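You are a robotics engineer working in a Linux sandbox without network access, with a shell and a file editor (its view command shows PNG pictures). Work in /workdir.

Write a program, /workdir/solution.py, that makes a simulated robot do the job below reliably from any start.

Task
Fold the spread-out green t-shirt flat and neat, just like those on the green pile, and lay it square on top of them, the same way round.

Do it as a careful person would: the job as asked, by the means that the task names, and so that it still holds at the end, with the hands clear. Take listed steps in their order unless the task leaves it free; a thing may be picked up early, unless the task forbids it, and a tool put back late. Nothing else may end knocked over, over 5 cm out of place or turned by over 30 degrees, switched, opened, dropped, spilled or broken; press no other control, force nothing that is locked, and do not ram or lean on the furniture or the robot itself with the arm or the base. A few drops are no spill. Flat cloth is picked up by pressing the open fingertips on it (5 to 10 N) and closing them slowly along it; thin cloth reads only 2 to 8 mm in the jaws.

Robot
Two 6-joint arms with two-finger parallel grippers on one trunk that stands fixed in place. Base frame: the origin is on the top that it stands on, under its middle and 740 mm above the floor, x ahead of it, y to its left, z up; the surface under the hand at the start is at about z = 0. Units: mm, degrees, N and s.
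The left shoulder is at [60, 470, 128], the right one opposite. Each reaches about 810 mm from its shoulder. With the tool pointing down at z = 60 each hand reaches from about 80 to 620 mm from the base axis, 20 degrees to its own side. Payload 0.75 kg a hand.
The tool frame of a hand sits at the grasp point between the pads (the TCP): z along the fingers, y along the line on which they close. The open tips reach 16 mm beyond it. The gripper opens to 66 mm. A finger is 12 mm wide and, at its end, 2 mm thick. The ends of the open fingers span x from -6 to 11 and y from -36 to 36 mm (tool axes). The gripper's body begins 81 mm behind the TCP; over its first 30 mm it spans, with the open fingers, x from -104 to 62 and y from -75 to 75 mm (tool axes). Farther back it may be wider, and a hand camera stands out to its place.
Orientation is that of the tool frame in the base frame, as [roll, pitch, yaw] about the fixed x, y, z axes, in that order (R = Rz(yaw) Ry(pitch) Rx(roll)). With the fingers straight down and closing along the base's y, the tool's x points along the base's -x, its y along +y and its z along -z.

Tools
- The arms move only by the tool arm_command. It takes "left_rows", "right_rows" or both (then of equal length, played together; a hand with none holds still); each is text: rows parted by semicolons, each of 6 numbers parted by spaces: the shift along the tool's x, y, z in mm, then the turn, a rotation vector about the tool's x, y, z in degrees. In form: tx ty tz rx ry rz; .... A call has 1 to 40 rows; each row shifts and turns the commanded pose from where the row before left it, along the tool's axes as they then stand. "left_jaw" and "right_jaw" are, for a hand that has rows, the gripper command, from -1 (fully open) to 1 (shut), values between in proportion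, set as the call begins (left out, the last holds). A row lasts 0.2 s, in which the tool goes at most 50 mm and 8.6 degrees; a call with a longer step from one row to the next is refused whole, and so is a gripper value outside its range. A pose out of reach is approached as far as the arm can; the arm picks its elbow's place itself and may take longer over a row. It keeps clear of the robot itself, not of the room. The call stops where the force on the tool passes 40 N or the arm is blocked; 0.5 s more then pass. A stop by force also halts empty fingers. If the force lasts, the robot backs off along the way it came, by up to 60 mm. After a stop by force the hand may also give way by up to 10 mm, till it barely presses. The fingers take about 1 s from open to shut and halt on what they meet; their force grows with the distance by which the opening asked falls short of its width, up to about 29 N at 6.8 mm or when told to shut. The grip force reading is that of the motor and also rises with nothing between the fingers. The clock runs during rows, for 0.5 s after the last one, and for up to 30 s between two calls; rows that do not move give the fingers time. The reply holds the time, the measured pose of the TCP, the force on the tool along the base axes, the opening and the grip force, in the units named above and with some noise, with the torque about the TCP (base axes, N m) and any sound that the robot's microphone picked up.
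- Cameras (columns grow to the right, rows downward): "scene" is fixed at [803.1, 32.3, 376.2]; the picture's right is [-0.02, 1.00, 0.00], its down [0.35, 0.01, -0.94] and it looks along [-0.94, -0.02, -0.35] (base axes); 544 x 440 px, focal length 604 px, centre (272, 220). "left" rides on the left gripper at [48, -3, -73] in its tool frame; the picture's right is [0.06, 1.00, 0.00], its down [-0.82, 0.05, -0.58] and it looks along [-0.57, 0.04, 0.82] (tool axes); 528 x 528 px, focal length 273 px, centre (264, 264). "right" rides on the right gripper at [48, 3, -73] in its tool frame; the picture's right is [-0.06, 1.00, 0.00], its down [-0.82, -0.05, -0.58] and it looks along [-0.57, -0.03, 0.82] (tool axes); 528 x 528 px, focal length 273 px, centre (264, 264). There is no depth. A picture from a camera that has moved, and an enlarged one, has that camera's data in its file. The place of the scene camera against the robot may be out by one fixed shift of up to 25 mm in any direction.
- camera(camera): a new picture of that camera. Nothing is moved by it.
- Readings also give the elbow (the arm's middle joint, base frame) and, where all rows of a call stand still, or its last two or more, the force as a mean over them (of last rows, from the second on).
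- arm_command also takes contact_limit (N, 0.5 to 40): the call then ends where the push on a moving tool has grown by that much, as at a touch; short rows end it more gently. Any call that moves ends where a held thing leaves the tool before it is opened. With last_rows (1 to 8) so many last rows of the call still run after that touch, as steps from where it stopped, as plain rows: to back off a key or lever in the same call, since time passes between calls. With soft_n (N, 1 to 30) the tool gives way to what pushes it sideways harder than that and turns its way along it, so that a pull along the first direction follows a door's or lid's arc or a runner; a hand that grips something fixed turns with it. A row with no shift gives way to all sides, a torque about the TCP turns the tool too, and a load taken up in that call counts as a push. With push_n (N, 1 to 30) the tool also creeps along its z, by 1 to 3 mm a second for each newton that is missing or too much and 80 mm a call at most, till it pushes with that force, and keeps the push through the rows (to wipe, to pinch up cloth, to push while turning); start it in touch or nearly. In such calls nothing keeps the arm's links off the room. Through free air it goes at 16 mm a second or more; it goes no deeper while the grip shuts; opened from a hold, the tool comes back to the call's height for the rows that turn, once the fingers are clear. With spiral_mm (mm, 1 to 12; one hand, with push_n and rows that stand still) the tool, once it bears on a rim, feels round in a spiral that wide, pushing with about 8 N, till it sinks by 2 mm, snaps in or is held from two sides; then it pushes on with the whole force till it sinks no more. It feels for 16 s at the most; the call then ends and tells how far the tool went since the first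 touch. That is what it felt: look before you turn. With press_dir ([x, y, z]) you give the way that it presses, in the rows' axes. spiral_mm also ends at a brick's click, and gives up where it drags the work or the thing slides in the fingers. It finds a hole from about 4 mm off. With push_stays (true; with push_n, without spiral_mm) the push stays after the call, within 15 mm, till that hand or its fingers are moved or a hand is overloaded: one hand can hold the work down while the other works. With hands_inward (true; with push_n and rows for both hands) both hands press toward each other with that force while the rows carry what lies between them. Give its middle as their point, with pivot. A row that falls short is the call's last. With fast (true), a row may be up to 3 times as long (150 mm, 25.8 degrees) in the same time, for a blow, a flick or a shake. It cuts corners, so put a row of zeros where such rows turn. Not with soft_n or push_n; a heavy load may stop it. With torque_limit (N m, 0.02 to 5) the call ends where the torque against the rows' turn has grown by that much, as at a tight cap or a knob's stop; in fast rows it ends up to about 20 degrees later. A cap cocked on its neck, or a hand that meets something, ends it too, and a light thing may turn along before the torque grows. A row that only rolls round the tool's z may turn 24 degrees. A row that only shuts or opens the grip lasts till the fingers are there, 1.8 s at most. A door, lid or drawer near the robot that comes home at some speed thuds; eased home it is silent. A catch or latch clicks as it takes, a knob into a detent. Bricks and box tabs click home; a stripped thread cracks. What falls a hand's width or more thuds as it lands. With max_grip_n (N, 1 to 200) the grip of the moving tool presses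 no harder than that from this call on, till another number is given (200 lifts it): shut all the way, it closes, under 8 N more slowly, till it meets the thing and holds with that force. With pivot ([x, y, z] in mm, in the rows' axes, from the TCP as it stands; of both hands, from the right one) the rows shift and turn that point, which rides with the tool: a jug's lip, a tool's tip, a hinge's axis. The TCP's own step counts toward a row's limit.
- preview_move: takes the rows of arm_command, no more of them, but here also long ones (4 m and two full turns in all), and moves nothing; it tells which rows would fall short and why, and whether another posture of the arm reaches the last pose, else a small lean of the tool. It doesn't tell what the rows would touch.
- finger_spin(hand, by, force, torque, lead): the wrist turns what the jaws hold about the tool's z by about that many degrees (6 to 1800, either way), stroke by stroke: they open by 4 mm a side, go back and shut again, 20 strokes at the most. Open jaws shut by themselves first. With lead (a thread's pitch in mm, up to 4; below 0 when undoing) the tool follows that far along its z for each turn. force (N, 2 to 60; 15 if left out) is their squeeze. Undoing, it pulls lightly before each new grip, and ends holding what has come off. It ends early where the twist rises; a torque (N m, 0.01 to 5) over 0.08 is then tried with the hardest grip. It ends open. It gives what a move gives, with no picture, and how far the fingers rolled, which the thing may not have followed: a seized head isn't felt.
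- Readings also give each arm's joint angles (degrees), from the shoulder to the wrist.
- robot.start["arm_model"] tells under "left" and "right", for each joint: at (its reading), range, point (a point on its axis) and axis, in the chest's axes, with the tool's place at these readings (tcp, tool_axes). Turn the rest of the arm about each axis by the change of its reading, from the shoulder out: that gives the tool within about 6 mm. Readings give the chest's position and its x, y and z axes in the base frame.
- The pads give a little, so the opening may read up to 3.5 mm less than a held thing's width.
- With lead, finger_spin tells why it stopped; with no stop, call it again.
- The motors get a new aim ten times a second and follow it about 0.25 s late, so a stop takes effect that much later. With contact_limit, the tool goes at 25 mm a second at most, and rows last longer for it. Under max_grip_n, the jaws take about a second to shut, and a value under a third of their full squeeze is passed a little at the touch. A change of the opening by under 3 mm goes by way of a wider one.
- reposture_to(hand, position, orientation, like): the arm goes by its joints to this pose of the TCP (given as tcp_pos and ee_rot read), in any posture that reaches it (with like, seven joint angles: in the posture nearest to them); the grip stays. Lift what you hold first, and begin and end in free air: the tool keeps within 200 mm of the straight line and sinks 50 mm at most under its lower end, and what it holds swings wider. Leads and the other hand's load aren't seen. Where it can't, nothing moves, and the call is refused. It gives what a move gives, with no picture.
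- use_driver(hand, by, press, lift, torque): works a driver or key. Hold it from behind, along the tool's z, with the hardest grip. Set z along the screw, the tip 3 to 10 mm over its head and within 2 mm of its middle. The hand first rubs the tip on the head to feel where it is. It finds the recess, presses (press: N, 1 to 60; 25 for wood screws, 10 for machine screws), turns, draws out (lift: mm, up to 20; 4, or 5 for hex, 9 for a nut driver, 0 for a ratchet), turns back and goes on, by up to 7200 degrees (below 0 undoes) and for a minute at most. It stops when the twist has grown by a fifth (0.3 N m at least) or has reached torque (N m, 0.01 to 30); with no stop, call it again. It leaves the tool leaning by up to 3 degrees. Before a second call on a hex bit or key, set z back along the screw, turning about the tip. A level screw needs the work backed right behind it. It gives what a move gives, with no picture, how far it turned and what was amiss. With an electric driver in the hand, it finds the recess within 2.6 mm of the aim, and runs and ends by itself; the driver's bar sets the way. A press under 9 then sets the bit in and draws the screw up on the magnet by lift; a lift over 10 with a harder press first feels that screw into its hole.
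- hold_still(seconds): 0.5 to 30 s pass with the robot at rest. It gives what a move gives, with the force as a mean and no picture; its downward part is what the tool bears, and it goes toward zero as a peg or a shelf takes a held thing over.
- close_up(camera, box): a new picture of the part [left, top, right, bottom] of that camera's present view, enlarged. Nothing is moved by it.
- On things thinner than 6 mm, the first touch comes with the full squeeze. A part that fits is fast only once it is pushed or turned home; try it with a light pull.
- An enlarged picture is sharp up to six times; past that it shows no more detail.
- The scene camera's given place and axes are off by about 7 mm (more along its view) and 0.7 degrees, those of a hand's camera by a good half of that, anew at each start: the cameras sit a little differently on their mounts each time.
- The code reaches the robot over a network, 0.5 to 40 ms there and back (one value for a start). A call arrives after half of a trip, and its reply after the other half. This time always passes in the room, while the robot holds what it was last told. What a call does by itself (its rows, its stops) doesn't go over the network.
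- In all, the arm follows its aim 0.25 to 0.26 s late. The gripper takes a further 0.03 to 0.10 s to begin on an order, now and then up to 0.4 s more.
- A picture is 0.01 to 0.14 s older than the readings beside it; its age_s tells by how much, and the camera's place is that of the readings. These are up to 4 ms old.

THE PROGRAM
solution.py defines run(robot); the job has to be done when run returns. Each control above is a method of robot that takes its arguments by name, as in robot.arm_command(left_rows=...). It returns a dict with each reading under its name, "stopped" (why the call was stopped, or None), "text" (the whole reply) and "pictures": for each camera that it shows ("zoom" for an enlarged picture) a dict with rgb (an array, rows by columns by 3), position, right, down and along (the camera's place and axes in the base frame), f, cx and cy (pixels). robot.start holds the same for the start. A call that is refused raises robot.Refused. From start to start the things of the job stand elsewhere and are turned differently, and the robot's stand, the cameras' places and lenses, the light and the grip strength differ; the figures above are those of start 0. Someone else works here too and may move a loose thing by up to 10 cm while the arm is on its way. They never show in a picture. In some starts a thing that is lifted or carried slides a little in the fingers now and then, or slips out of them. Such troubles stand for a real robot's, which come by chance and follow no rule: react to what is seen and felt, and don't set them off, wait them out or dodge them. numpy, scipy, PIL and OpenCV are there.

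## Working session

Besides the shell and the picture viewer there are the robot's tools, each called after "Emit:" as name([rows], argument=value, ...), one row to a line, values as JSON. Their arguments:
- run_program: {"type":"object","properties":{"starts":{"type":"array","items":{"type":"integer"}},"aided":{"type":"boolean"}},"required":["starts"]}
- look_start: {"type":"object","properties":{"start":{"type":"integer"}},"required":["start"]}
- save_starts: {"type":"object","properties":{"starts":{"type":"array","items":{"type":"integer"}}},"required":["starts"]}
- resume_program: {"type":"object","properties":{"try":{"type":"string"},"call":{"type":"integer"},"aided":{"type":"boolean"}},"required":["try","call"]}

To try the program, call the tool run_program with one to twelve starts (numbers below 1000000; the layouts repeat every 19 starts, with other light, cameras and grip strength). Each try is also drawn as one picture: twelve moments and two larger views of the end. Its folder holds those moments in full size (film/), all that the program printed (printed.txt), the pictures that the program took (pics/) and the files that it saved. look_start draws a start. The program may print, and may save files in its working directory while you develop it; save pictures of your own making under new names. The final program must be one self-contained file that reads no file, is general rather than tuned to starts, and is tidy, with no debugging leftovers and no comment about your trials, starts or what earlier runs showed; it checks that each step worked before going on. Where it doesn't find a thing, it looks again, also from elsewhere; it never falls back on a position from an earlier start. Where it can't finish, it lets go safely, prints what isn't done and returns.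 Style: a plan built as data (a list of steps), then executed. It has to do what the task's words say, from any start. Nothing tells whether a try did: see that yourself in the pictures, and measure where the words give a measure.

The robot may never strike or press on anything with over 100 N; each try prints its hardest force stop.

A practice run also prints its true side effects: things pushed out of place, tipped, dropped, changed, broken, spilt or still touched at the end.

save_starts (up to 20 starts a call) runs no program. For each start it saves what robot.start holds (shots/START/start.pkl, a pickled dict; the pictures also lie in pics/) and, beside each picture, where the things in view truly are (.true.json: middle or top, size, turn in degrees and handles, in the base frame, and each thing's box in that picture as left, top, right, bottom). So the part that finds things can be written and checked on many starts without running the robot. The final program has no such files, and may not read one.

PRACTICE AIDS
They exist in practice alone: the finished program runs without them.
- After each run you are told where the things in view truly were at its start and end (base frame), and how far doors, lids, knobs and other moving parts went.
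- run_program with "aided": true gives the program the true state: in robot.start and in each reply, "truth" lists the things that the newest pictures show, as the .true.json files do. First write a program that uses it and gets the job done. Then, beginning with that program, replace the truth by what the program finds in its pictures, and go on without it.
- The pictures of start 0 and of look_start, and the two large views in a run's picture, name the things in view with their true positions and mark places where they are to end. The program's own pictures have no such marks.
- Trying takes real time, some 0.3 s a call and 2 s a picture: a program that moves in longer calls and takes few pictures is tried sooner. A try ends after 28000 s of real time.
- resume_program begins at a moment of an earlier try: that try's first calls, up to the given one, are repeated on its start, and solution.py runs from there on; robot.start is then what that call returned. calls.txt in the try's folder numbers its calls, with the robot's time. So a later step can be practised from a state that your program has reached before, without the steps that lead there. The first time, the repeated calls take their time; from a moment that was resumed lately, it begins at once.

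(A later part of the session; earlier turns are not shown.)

View /workdir/pics/t.png

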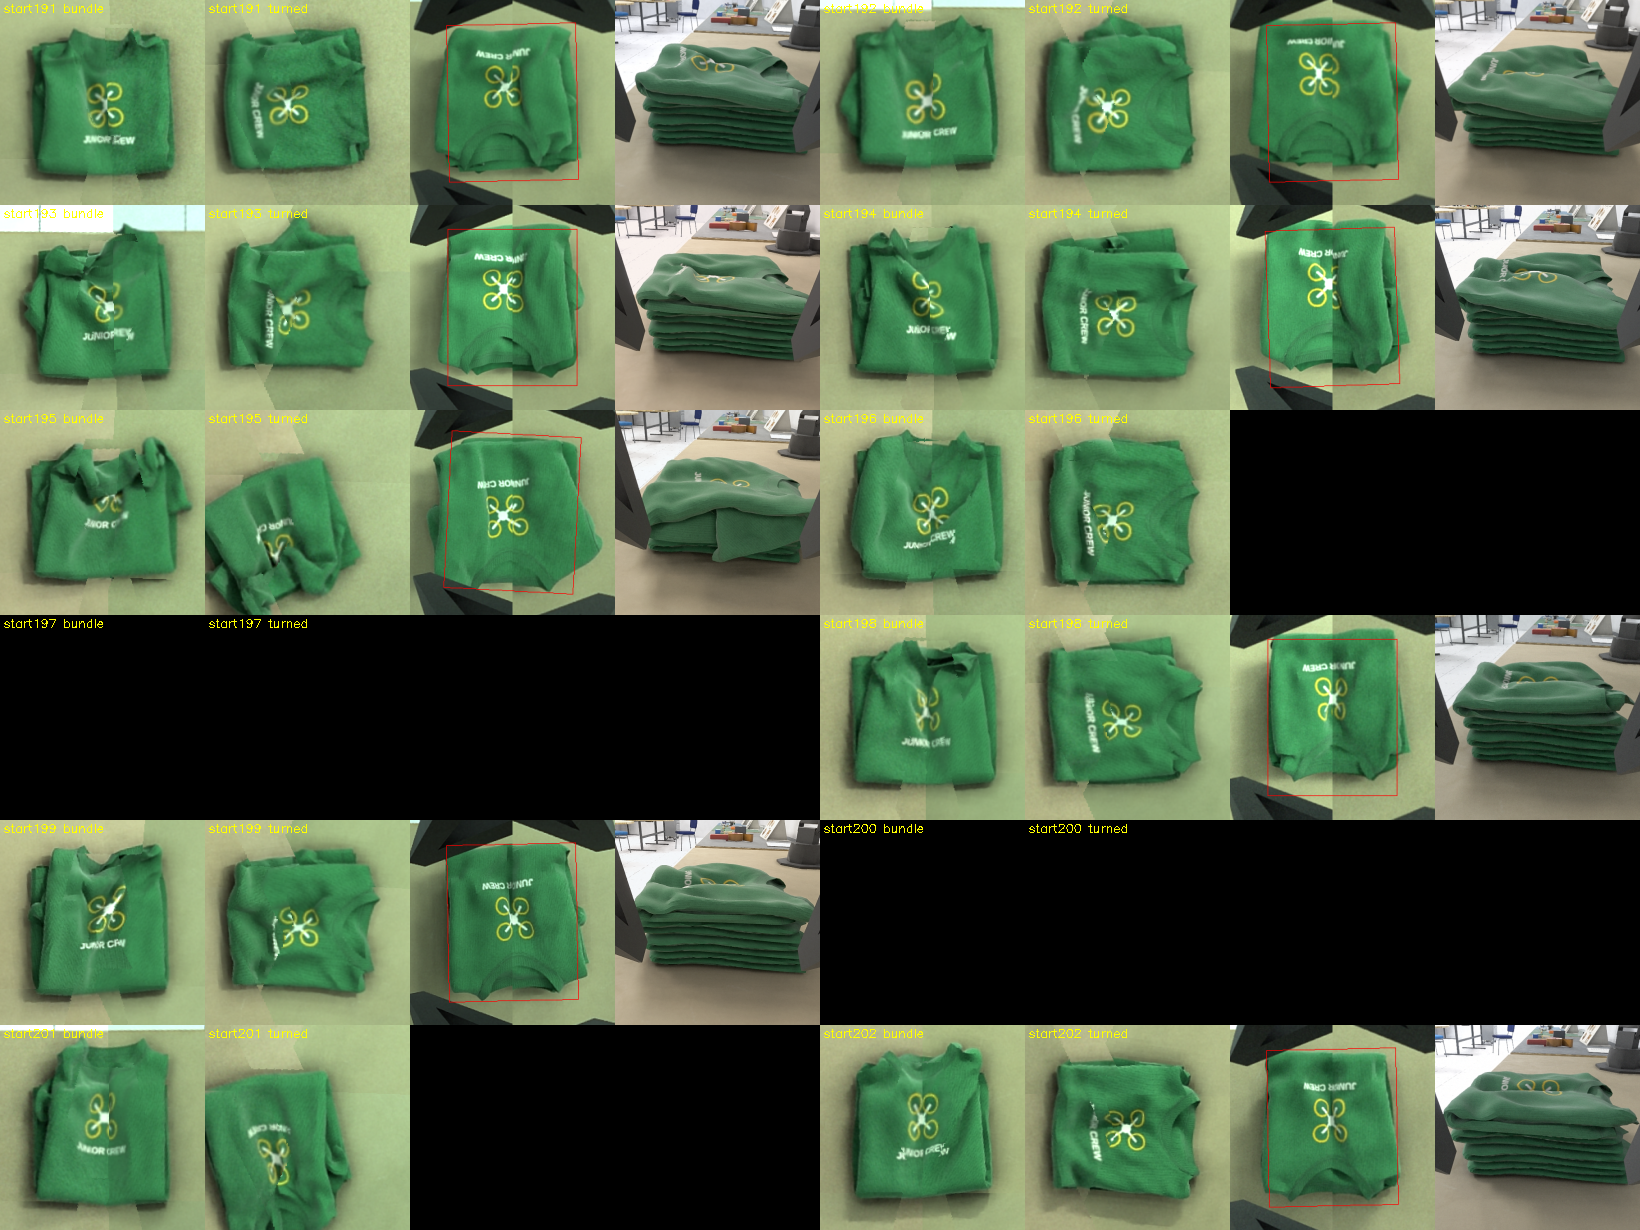

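```bash
cd /workdir; ls; ls dev; wc -l dev/*.py; cat dev/core.py
```

```text
dev
pics
runs
shots
solution.py
start0
build.sh
check.sh
clear.py
core.py
core_v1.py
devlog.py
dry.py
ends.py
exp.py
fit1.py
fit2.py
flaps.py
lag.py
lag2.py
lib0.py
looks.py
mont.py
ortho.py
overlay.py
path.py
replay.py
search1.py
search2.py
see.py
set.sh
shots.py
stat.py
steps.py
steps_v10.py
steps_v2.py
steps_v3.py
steps_v4.py
steps_v5.py
steps_v6.py
steps_v7.py
steps_v8.py
steps_v9.py
t_print.py
t_top.py
tops.py
views.pkl
views.py
vis.py
    21 dev/clear.py
   466 dev/core.py
   476 dev/core_v1.py
    66 dev/devlog.py
    64 dev/dry.py
    33 dev/ends.py
     7 dev/exp.py
    50 dev/fit1.py
    44 dev/fit2.py
     9 dev/flaps.py
    27 dev/lag.py
    24 dev/lag2.py
    87 dev/lib0.py
    23 dev/looks.py
    12 dev/mont.py
    30 dev/ortho.py
    14 dev/overlay.py
    14 dev/path.py
    17 dev/replay.py
    38 dev/search1.py
    38 dev/search2.py
    14 dev/see.py
     9 dev/shots.py
     7 dev/stat.py
   560 dev/steps.py
   514 dev/steps_v10.py
   447 dev/steps_v2.py
   461 dev/steps_v3.py
   478 dev/steps_v4.py
   485 dev/steps_v5.py
   499 dev/steps_v6.py
   453 dev/steps_v7.py
   462 dev/steps_v8.py
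   512 dev/steps_v9.py
    16 dev/t_print.py
     9 dev/t_top.py
    10 dev/tops.py
    54 dev/views.py
    16 dev/vis.py
  6566 total
"""Fold the spread-out t-shirt like those on the pile and lay it on top of them."""
from collections import namedtuple

import cv2
import numpy as np
from scipy.optimize import least_squares
from scipy.spatial import cKDTree
from scipy.spatial.transform import Rotation

HANDS = ("left", "right")
SIDE = {"left": 1.0, "right": -1.0}
UP = np.array([0.0, 0.0, 1.0])
DOWN = np.diag([-1.0, 1.0, -1.0])
TIP = np.array([2.5, 0.0, 16.0])
HAND_BALLS = np.array([(0, 0, -160, 70), (0, 40, -95, 60), (0, -40, -95, 60), (-70, 0, -115, 65), (50, 0, -80, 45),
                       (0, 30, -45, 40), (0, -30, -45, 40), (0, 30, -5, 30), (0, -30, -5, 30)], float)
JOINTS = [0, 1, 3, 4, 5, 6]
FULL_OPENING = 66.0
CLOTH_Z = 3.0
SAG = 4.0
WRIST_TO_TIP = 216.0
EASY_REACH = 580.0


class Trouble(Exception):
    """A step did not work."""


# ---------------------------------------------------------------- geometry

def turn(vector):
    """Rotation matrix of a rotation vector given in degrees."""
    return cv2.Rodrigues(np.radians(np.asarray(vector, float)))[0]


def turn_of(matrix):
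    return Rotation.from_matrix(matrix).as_rotvec(degrees=True)


def unit(vector):
    return np.asarray(vector, float) / np.linalg.norm(vector)


def heading(vector):
    return np.degrees(np.arctan2(vector[1], vector[0]))


def direction(angle):
    return np.array([np.cos(np.radians(angle)), np.sin(np.radians(angle))])


def at(point, z):
    return np.array([point[0], point[1], z], float)


def tool(yaw, lean=(0.0, 0.0)):
    """Fingers down, the camera facing along yaw, then the tips swung out by the vector lean."""
    return turn([lean[1], -lean[0], 0.0]) @ turn(UP * yaw) @ DOWN


def aside(hand):
    return np.array([340.0, SIDE[hand] * 320, 280.0]), tool(-SIDE[hand] * 80)


def blend(a, b, share):
    return a[0] + (b[0] - a[0]) * share, turn(turn_of(b[1] @ a[1].T) * share) @ a[1]


def edge_distance(points, polygon):
    """Signed distance of points from a closed polygon."""
    side = np.roll(polygon, -1, 0) - polygon
    offset = points[:, None] - polygon
    share = np.clip((offset * side).sum(-1) / (side * side).sum(-1), 0, 1)
    offset = offset - share[..., None] * side
    nearest = (offset * offset).sum(-1).argmin(1)
    offset, side = offset[np.arange(len(points)), nearest], side[nearest]
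    return np.hypot(*offset.T) * np.sign(side[:, 0] * offset[:, 1] - side[:, 1] * offset[:, 0])


# ---------------------------------------------------------------- arms

class Arm:
    """Kinematics of one arm, with the errors that the calibration finds."""

    ERROR_SPREAD = np.array([0.6, 0.6, 0.6, 2.5, 2.5, 3.0] + [5.0] * 3 + [2.5] * 3 + [0.3] * 3)

    def __init__(self, start, hand):
        model, chest = start["arm_model"][hand], np.array(start["chest position"])
        self.hand = hand
        self.home = np.array(model["at"])[JOINTS]
        self.limits = np.array(model["range"])[JOINTS]
        self.points = np.array(model["point"])[JOINTS] + chest
        self.axes = np.array([unit(model["axis"][j]) for j in JOINTS])
        self.tcp = np.array(model["tcp"]) + chest
        self.frame = Rotation.from_matrix(np.array(model["tool_axes"]).T).as_matrix()
        self.shoulder = self.points[1]
        self.errors = np.zeros(15)

    def chain(self, joints):
        """The TCP pose as the motors reckon it, and the joints' points and axes."""
        frame, shift, points, axes = np.eye(3), np.zeros(3), [], []
        for point, axis, angle in zip(self.points, self.axes, joints - self.home):
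            points.append(frame @ point + shift)
            axes.append(frame @ axis)
            frame = frame @ turn(axis * angle)
            shift = points[-1] - frame @ point
        return frame @ self.tcp + shift, frame @ self.frame, np.array(points), np.array(axes)

    def solve(self, pose, joints):
        """Joint angles near the given ones for a TCP pose, or None if there are none."""
        for _ in range(40):
            place, frame, points, axes = self.chain(joints)
            miss = np.r_[pose[0] - place, 3.5 * turn_of(pose[1] @ frame.T)]
            if np.linalg.norm(miss) < 0.05:
                return joints
            jacobian = np.c_[np.radians(np.cross(axes, place - points)), 3.5 * axes].T
            step = np.linalg.solve(jacobian.T @ jacobian + 0.01 * np.eye(6), jacobian.T @ miss)
            joints = joints + step * min(1.0, 20.0 / np.abs(step).max())
        return None

    def tip(self, joints):
        """True pose of the fingertips at these joint readings."""
        place, frame = self.chain(joints + self.errors[:6])[:2]
        return place + self.errors[6:9] + frame @ TIP, frame

    def balls(self, joints):
        """Centres and radii of balls that enclose the forearm and the hand."""
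        place, frame, points = self.chain(joints + self.errors[:6])[:3]
        centres = np.vstack([np.linspace(points[2], points[4], 8), place + HAND_BALLS[:, :3] @ frame.T])
        return centres, np.r_[[60.0] * 8, HAND_BALLS[:, 3]]

    def joints_for(self, tip, near, margin=3.0):
        """Joint readings that truly put the fingertips at a pose, or None if out of reach."""
        joints = self.solve((tip[0] - tip[1] @ TIP - self.errors[6:9], tip[1]), near + self.errors[:6])
        if joints is None:
            return None
        joints = joints - self.errors[:6]
        inside = (joints > self.limits[:, 0] + margin) & (joints < self.limits[:, 1] - margin)
        return joints if inside.all() else None


class Hands:
    """Moves the fingertips along true paths in the base frame."""

    def __init__(self, robot):
        self.robot = robot
        self.reading = robot.start
        self.arms = {hand: Arm(robot.start, hand) for hand in HANDS}
        self.aim = {hand: self.unsagged(hand) for hand in HANDS}

    def unsagged(self, hand):
        """What the arm was last told, judged from where it rests: it sags a little below that."""
        joints = self.joints(hand)
        place, frame = self.arms[hand].chain(joints)[:2]
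        if np.linalg.norm(turn_of(frame @ DOWN.T)) < 2.0:
            frame = DOWN
        found = self.arms[hand].solve((place + SAG * UP, frame), joints)
        return joints if found is None else found

    def joints(self, hand):
        frame = Rotation.from_euler("xyz", self.reading[hand + "_ee_rot"], degrees=True).as_matrix()
        coarse = np.array(self.reading[hand + "_joint angles"])[JOINTS]
        fine = self.arms[hand].solve((np.array(self.reading[hand + "_tcp_pos"]), frame), coarse)
        return fine if fine is not None and np.abs(fine - coarse).max() < 1 else coarse

    def tip(self, hand):
        return self.arms[hand].tip(self.joints(hand))

    def aimed_tip(self, hand):
        return self.arms[hand].tip(self.aim[hand])

    def settle_aim(self, hand):
        """A push leaves the aim as far down as the tool has crept."""
        place, frame = self.aimed_tip(hand)
        joints = self.arms[hand].joints_for((at(place, self.tip(hand)[0][2]), frame), self.aim[hand], 0.0)
        self.aim[hand] = self.joints(hand) if joints is None else joints

    def play(self, tracks, **options):
        """Runs tracks of joint angles, one for each hand and all of one length."""
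        count = len(next(iter(tracks.values())))
        for first in range(0, count, 40):
            rows = {}
            for hand, track in tracks.items():
                part = [self.aim[hand]] + list(track[first:first + 40])
                poses = [self.arms[hand].chain(joints)[:2] for joints in part]
                steps = [np.r_[a[1].T @ (b[0] - a[0]), turn_of(a[1].T @ b[1])] for a, b in zip(poses, poses[1:])]
                rows[hand + "_rows"] = ";".join(" ".join(f"{v:.3f}" for v in step) for step in steps)
                self.aim[hand] = part[-1]
            self.reading = self.robot.arm_command(**rows, **options)
            if self.reading["stopped"] or any("out of reach" in key for key in self.reading):
                for hand in tracks:
                    self.aim[hand] = self.joints(hand)
                raise Trouble(f"a move was cut short ({self.reading['stopped'] or 'out of reach'})")

    def follow(self, paths, speed=150.0, **options):
        """Leads the fingertips through lists of poses, in step with each other."""
        tracks = {hand: [] for hand in paths}
        before = {hand: self.aimed_tip(hand) for hand in paths}
        for poses in zip(*paths.values()):
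            after = dict(zip(paths, poses))
            rows = max(max(np.linalg.norm(after[h][0] - before[h][0]) / (0.2 * speed),
                           np.linalg.norm(turn_of(after[h][1] @ before[h][1].T)) / 8.0) for h in paths)
            rows = max(1, int(np.ceil(rows - 0.01)))
            for hand, track in tracks.items():
                for row in range(1, rows + 1):
                    pose = blend(before[hand], after[hand], row / rows)
                    joints = self.arms[hand].joints_for(pose, track[-1] if track else self.aim[hand])
                    if joints is None:
                        raise Trouble(f"the {hand} hand cannot reach {pose[0].round()}")
                    track.append(joints)
            before = after
        self.play(tracks, **options)

    def posture(self, hand, pose):
        """Joint angles for a pose with the elbow up and the wrist bent down, or None."""
        arm = self.arms[hand]
        swing = -SIDE[hand] * heading(pose[0] - arm.shoulder)
        roll = (swing + SIDE[hand] * heading(-pose[1][:, 0]) + 180) % 360 - 180
        for guess in (roll, roll - 360 * np.sign(roll)):
            joints = arm.joints_for(pose, np.array([swing, 0.0, 90.0, 0.0, 80.0, guess]))
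            if joints is not None and joints[4] > 5:
                return joints
        return None

    def travel(self, poses, **options):
        """Takes empty hands to poses by their joints, on the simplest route that keeps them apart."""
        goals = {hand: self.posture(hand, pose) for hand, pose in poses.items()}
        for hand, goal in goals.items():
            if goal is None:
                raise Trouble(f"the {hand} hand cannot reach {poses[hand][0].round()}")
        sides = {hand: self.posture(hand, aside(hand)) for hand in HANDS}
        routes = [first + then for first in [[]] + orders(sides) for then in orders(goals)]
        for leg in min(routes, key=lambda route: self.crowding(route) + 3 * len(route)):
            self.swing(leg, **options)

    def crowding(self, route):
        """How much closer than they should the arms come to each other along a route."""
        joints, gaps = dict(self.aim), []
        for leg in route:
            goals = {**joints, **leg}
            gaps += [self.gap({hand: joints[hand] + share * (goals[hand] - joints[hand]) for hand in HANDS})
                     for share in np.linspace(0, 1, 21)[1:-1]]
            joints = goals
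        return (np.maximum(10.0 - np.array(gaps), 0.0) ** 2).sum()

    def gap(self, joints):
        (left, left_radii), (right, right_radii) = (self.arms[hand].balls(joints[hand]) for hand in HANDS)
        return (np.linalg.norm(left[:, None] - right, axis=2) - left_radii[:, None] - right_radii).min()

    def swing(self, goals, **options):
        options = {key: value for key, value in options.items() if key.split("_")[0] in goals}
        for count in range(1, 120):
            tracks = {hand: np.linspace(self.aim[hand], goal, count + 1) for hand, goal in goals.items()}
            if all(self.is_gentle(hand, track) for hand, track in tracks.items()):
                break
        self.play({hand: track[1:] for hand, track in tracks.items()}, **options)

    def is_gentle(self, hand, track):
        if np.abs(track[1] - track[0]).max() > 12:
            return False
        poses = [self.arms[hand].chain(joints)[:2] for joints in track]
        return all(np.linalg.norm(b[0] - a[0]) < 48 and np.linalg.norm(turn_of(a[1].T @ b[1])) < 8.4
                   for a, b in zip(poses, poses[1:]))

    def stay(self, hands, rows=1, **options):
        self.play({hand: [self.aim[hand]] * rows for hand in hands}, **options)


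def orders(goals):
    """The ways in which hands can go to their goals: together or one after the other."""
    singly = [{hand: goal} for hand, goal in goals.items()]
    return [[goals], singly, singly[::-1]]


def jaws(hands, opening):
    return {hand + "_jaw": 1.0 - 2.0 * opening / FULL_OPENING for hand in hands}


# ---------------------------------------------------------------- pictures

FINGER_IN_PICTURE = np.array([[0, 215], [182, 186], [203, 240], [135, 450], [120, 528], [0, 528]]) / 528.0


class View:
    """A picture of a hand camera, sorted into cloth, background and what the robot hides."""

    def __init__(self, hands, hand):
        picture = hands.robot.camera(camera=hand)["pictures"][hand]
        self.arm, self.joints = hands.arms[hand], hands.joints(hand)
        self.rgb, self.focal = picture["rgb"], picture["f"]
        self.middle = np.array([picture["cx"], picture["cy"]])
        place, frame = self.arm.chain(self.joints)[:2]
        axes = Rotation.from_matrix(np.c_[picture["right"], picture["down"], picture["along"]]).as_matrix()
        self.mount = frame.T @ (picture["position"] - place), frame.T @ axes
        red, green, blue = cv2.split(cv2.GaussianBlur(self.rgb.astype(np.float32), (0, 0), 0.8))
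        self.cloth = ((green - red) > 0.11 * (green + red + 20)) & (green > blue)
        self.print = self.enclosed() & (red > 0.62 * green) & (red > 0.8 * np.median(np.r_[green[self.cloth], 255]))
        self.hidden = np.zeros(self.cloth.shape, np.uint8)
        for finger in (FINGER_IN_PICTURE, FINGER_IN_PICTURE * [-1, 1] + [1, 0]):
            cv2.fillPoly(self.hidden, [np.int32(finger * self.cloth.shape[::-1])], 1)
        other = HANDS[hand == "left"]
        self.hide_arm(hands.arms[other], hands.joints(other))

    def outlines(self):
        lines = cv2.findContours(self.cloth.astype(np.uint8), cv2.RETR_EXTERNAL, cv2.CHAIN_APPROX_NONE)[0]
        return [line[:, 0] for line in lines if cv2.contourArea(line) > 600]

    def enclosed(self):
        """All that lies well within the outlines of the cloth."""
        filled = cv2.fillPoly(np.zeros(self.cloth.shape, np.uint8), self.outlines(), 1)
        return cv2.erode(filled, np.ones((9, 9), np.uint8)) > 0

    def hide_points(self, points):
        pixels, depth = self.project(points)
        if (depth > 20).sum() > 2:
            cv2.fillConvexPoly(self.hidden, cv2.convexHull(np.int32(np.clip(pixels[depth > 20], -9e3, 9e3))), 1)

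    def hide_arm(self, arm, joints):
        for centre, radius in zip(*arm.balls(joints)):
            pixel, depth = self.project(centre)
            if depth > radius and np.abs(pixel).max() < 2000:
                cv2.circle(self.hidden, tuple(int(v) for v in pixel), int(1.2 * self.focal * radius / depth), 1, -1)

    def camera(self, errors=None):
        errors = self.arm.errors if errors is None else errors
        place, frame = self.arm.chain(self.joints + errors[:6])[:2]
        return place + errors[6:9] + frame @ (self.mount[0] + errors[9:12]), frame @ turn(errors[12:]) @ self.mount[1]

    def project(self, points):
        place, axes = self.camera()
        local = (points - place) @ axes
        return self.middle + self.focal * local[..., :2] / np.maximum(local[..., 2:], 1.0), local[..., 2]

    def on_plane(self, pixels, z, errors=None):
        place, axes = self.camera(errors)
        rays = np.c_[(pixels - self.middle) / self.focal, np.ones(len(pixels))] @ axes.T
        return place[:2] + rays[:, :2] * ((z - place[2]) / np.minimum(rays[:, 2:], -1e-3))

    def sample(self, image, points, outside=0):
        pixels, depth = self.project(points)
        pixels[depth < 20] = -9
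        pixels = np.clip(pixels - 0.5, -9, 9999).astype(np.float32)
        return cv2.remap(np.float32(image), pixels[..., 0], pixels[..., 1], cv2.INTER_LINEAR, borderValue=outside)

    def edge_pixels(self):
        """Pixels on the outer edge of the cloth that nothing hides."""
        pixels = np.vstack(self.outlines() + [np.zeros((0, 2), int)])
        blocked = cv2.dilate(self.hidden, np.ones((5, 5), np.uint8), borderValue=1)
        return pixels[blocked[pixels[:, 1], pixels[:, 0]] == 0] + 0.5


class TopView:
    """Several views merged on a level plane; rows run along x and columns along y."""

    CORNER = np.array([-80.0, -500.0])
    SIZE = np.array([780.0, 1300.0])

    def __init__(self, views, z=CLOTH_Z, cell=2.0, agreement=0.5):
        self.cell = cell
        cells = np.stack(np.indices((self.SIZE / cell).astype(int)), -1)
        points = np.dstack([self.place(cells), np.full(cells.shape[:2], z)])
        votes, weight = 0.0, 0.0
        for view in views:
            offset = points - view.camera()[0]
            sharpness = (offset[..., 2] ** 2 / (offset * offset).sum(-1)) ** 3
            share = (view.sample(view.hidden, points, 1) == 0) * sharpness
            votes = votes + share * view.sample(view.cloth, points)
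            weight = weight + share
        self.seen = weight > 0.004
        self.cloth = self.seen & (votes > agreement * weight)

    def place(self, cells):
        return self.CORNER + np.asarray(cells) * self.cell

    def cells(self, places):
        return (np.asarray(places) - self.CORNER) / self.cell

    def erase(self, polygon, margin):
        """Takes away the cloth within a polygon and a margin round it."""
        corners, mask = [np.int32(self.cells(polygon)[:, ::-1].round())], self.cloth.astype(np.uint8)
        self.cloth = cv2.polylines(cv2.fillPoly(mask, corners, 0), corners, True, 0, int(2 * margin / self.cell)) > 0

    def patches(self, least_area=8000.0):
        """Outlines of the pieces of cloth, the largest first."""
        mask = cv2.morphologyEx(self.cloth.astype(np.uint8), cv2.MORPH_OPEN, np.ones((3, 3), np.uint8))
        lines = cv2.findContours(mask, cv2.RETR_EXTERNAL, cv2.CHAIN_APPROX_NONE)[0]
        lines = sorted(lines, key=cv2.contourArea, reverse=True)
        return [self.place(line[:, 0, ::-1]) for line in lines if cv2.contourArea(line) * self.cell ** 2 > least_area]


# ---------------------------------------------------------------- the shirt

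class Frame:
    """A place and heading on the table: u runs along the heading, v to its left."""

    def __init__(self, origin, angle):
        self.origin, self.angle = np.array(origin, float), angle
        self.axes = np.array([direction(angle), direction(angle + 90)])

    def world(self, local):
        return self.origin + np.asarray(local, float) @ self.axes

    def local(self, world):
        return (np.asarray(world)[..., :2] - self.origin) @ self.axes.T


# Half the outline of a common t-shirt in units of its length, from the hem's middle round to the neck's.
TEE = np.array([[0, 0], [0, 0.37], [0.59, 0.37], [0.55, 0.46], [0.76, 0.57], [0.85, 0.42], [0.90, 0.33],
                [0.975, 0.145], [1.0, 0.12], [0.975, 0.075], [0.965, 0]])
HEM_CORNER, ARMPIT, CUFF_LOW, CUFF_TOP, SHOULDER, NECK_PEAK = 1, 2, 3, 4, 6, 8


def whole(half):
    return np.vstack([half, half[-2:0:-1] * [1, -1]])


def find_tee(views, halves):
    """The frame and half outline, out of those offered, that best cover the cloth."""
    top = TopView(views, cell=10.0)
    evidence = np.float32(np.where(top.cloth, 1.0, -1.0) * top.seen)
    best = (-np.inf, None, None)
    for half in halves:
        centre = np.array([half[:, 0].max() / 2, 0.0])
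        for angle in range(-180, 180, 6):
            corners = Frame((0, 0), angle).world(whole(half) - centre) / top.cell + 40
            stencil = cv2.fillPoly(np.zeros((81, 81), np.float32), [np.int32(corners[:, ::-1] * 16)], 1.0, shift=4)
            _, score, _, cell = cv2.minMaxLoc(cv2.filter2D(evidence, -1, stencil, borderType=cv2.BORDER_CONSTANT))
            score /= stencil.sum() ** 0.5
            if score > best[0]:
                best = score, Frame(top.place(cell[::-1]) - centre[0] * direction(angle), angle), half
    return best[1:]


def calibrate(arms, views):
    """Fits the errors of both arms together with the spread shirt's frame and outline."""
    frame, guess = find_tee(views, [TEE * length for length in (380, 415, 450, 490, 530)])
    edges = []
    for view in views:
        pixels = view.edge_pixels()
        pixels = pixels[np.abs(edge_distance(frame.local(view.on_plane(pixels, CLOTH_Z)), whole(guess))) < 70]
        edges.append(pixels[::max(1, len(pixels) // 70)])

    def unpack(x):
        errors = dict(zip(HANDS, x[:30].reshape(2, 15) * Arm.ERROR_SPREAD))
        half = guess * (1 + 0.05 * x[33]) + 5.0 * x[34:].reshape(-1, 2) * (guess != 0)
        return errors, Frame(frame.origin + 30 * x[30:32], frame.angle + 5 * x[32]), half

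    def misses(x):
        errors, shirt, half = unpack(x)
        points = [view.on_plane(pixels, CLOTH_Z, errors[view.arm.hand]) for view, pixels in zip(views, edges)]
        return edge_distance(shirt.local(np.vstack(points)), whole(half))

    x = np.zeros(34 + guess.size)
    for spread in (20.0, 8.0, 3.0, 1.5):
        def cost(x):
            miss = misses(x) / spread
            return np.r_[0.6 * np.sign(miss) * np.sqrt(np.log1p(miss * miss)), x]
        x = least_squares(cost, x, method="lm", max_nfev=10 * len(x), xtol=1e-3, ftol=1e-3).x
    errors, shirt, half = unpack(x)
    for hand in HANDS:
        arms[hand].errors = errors[hand]
    fits = [np.median(np.abs(part)) if len(part) else np.inf
            for part in np.split(misses(x), np.cumsum([len(pixels) for pixels in edges])[:-1])]
    return shirt, half, np.array(fits)
```

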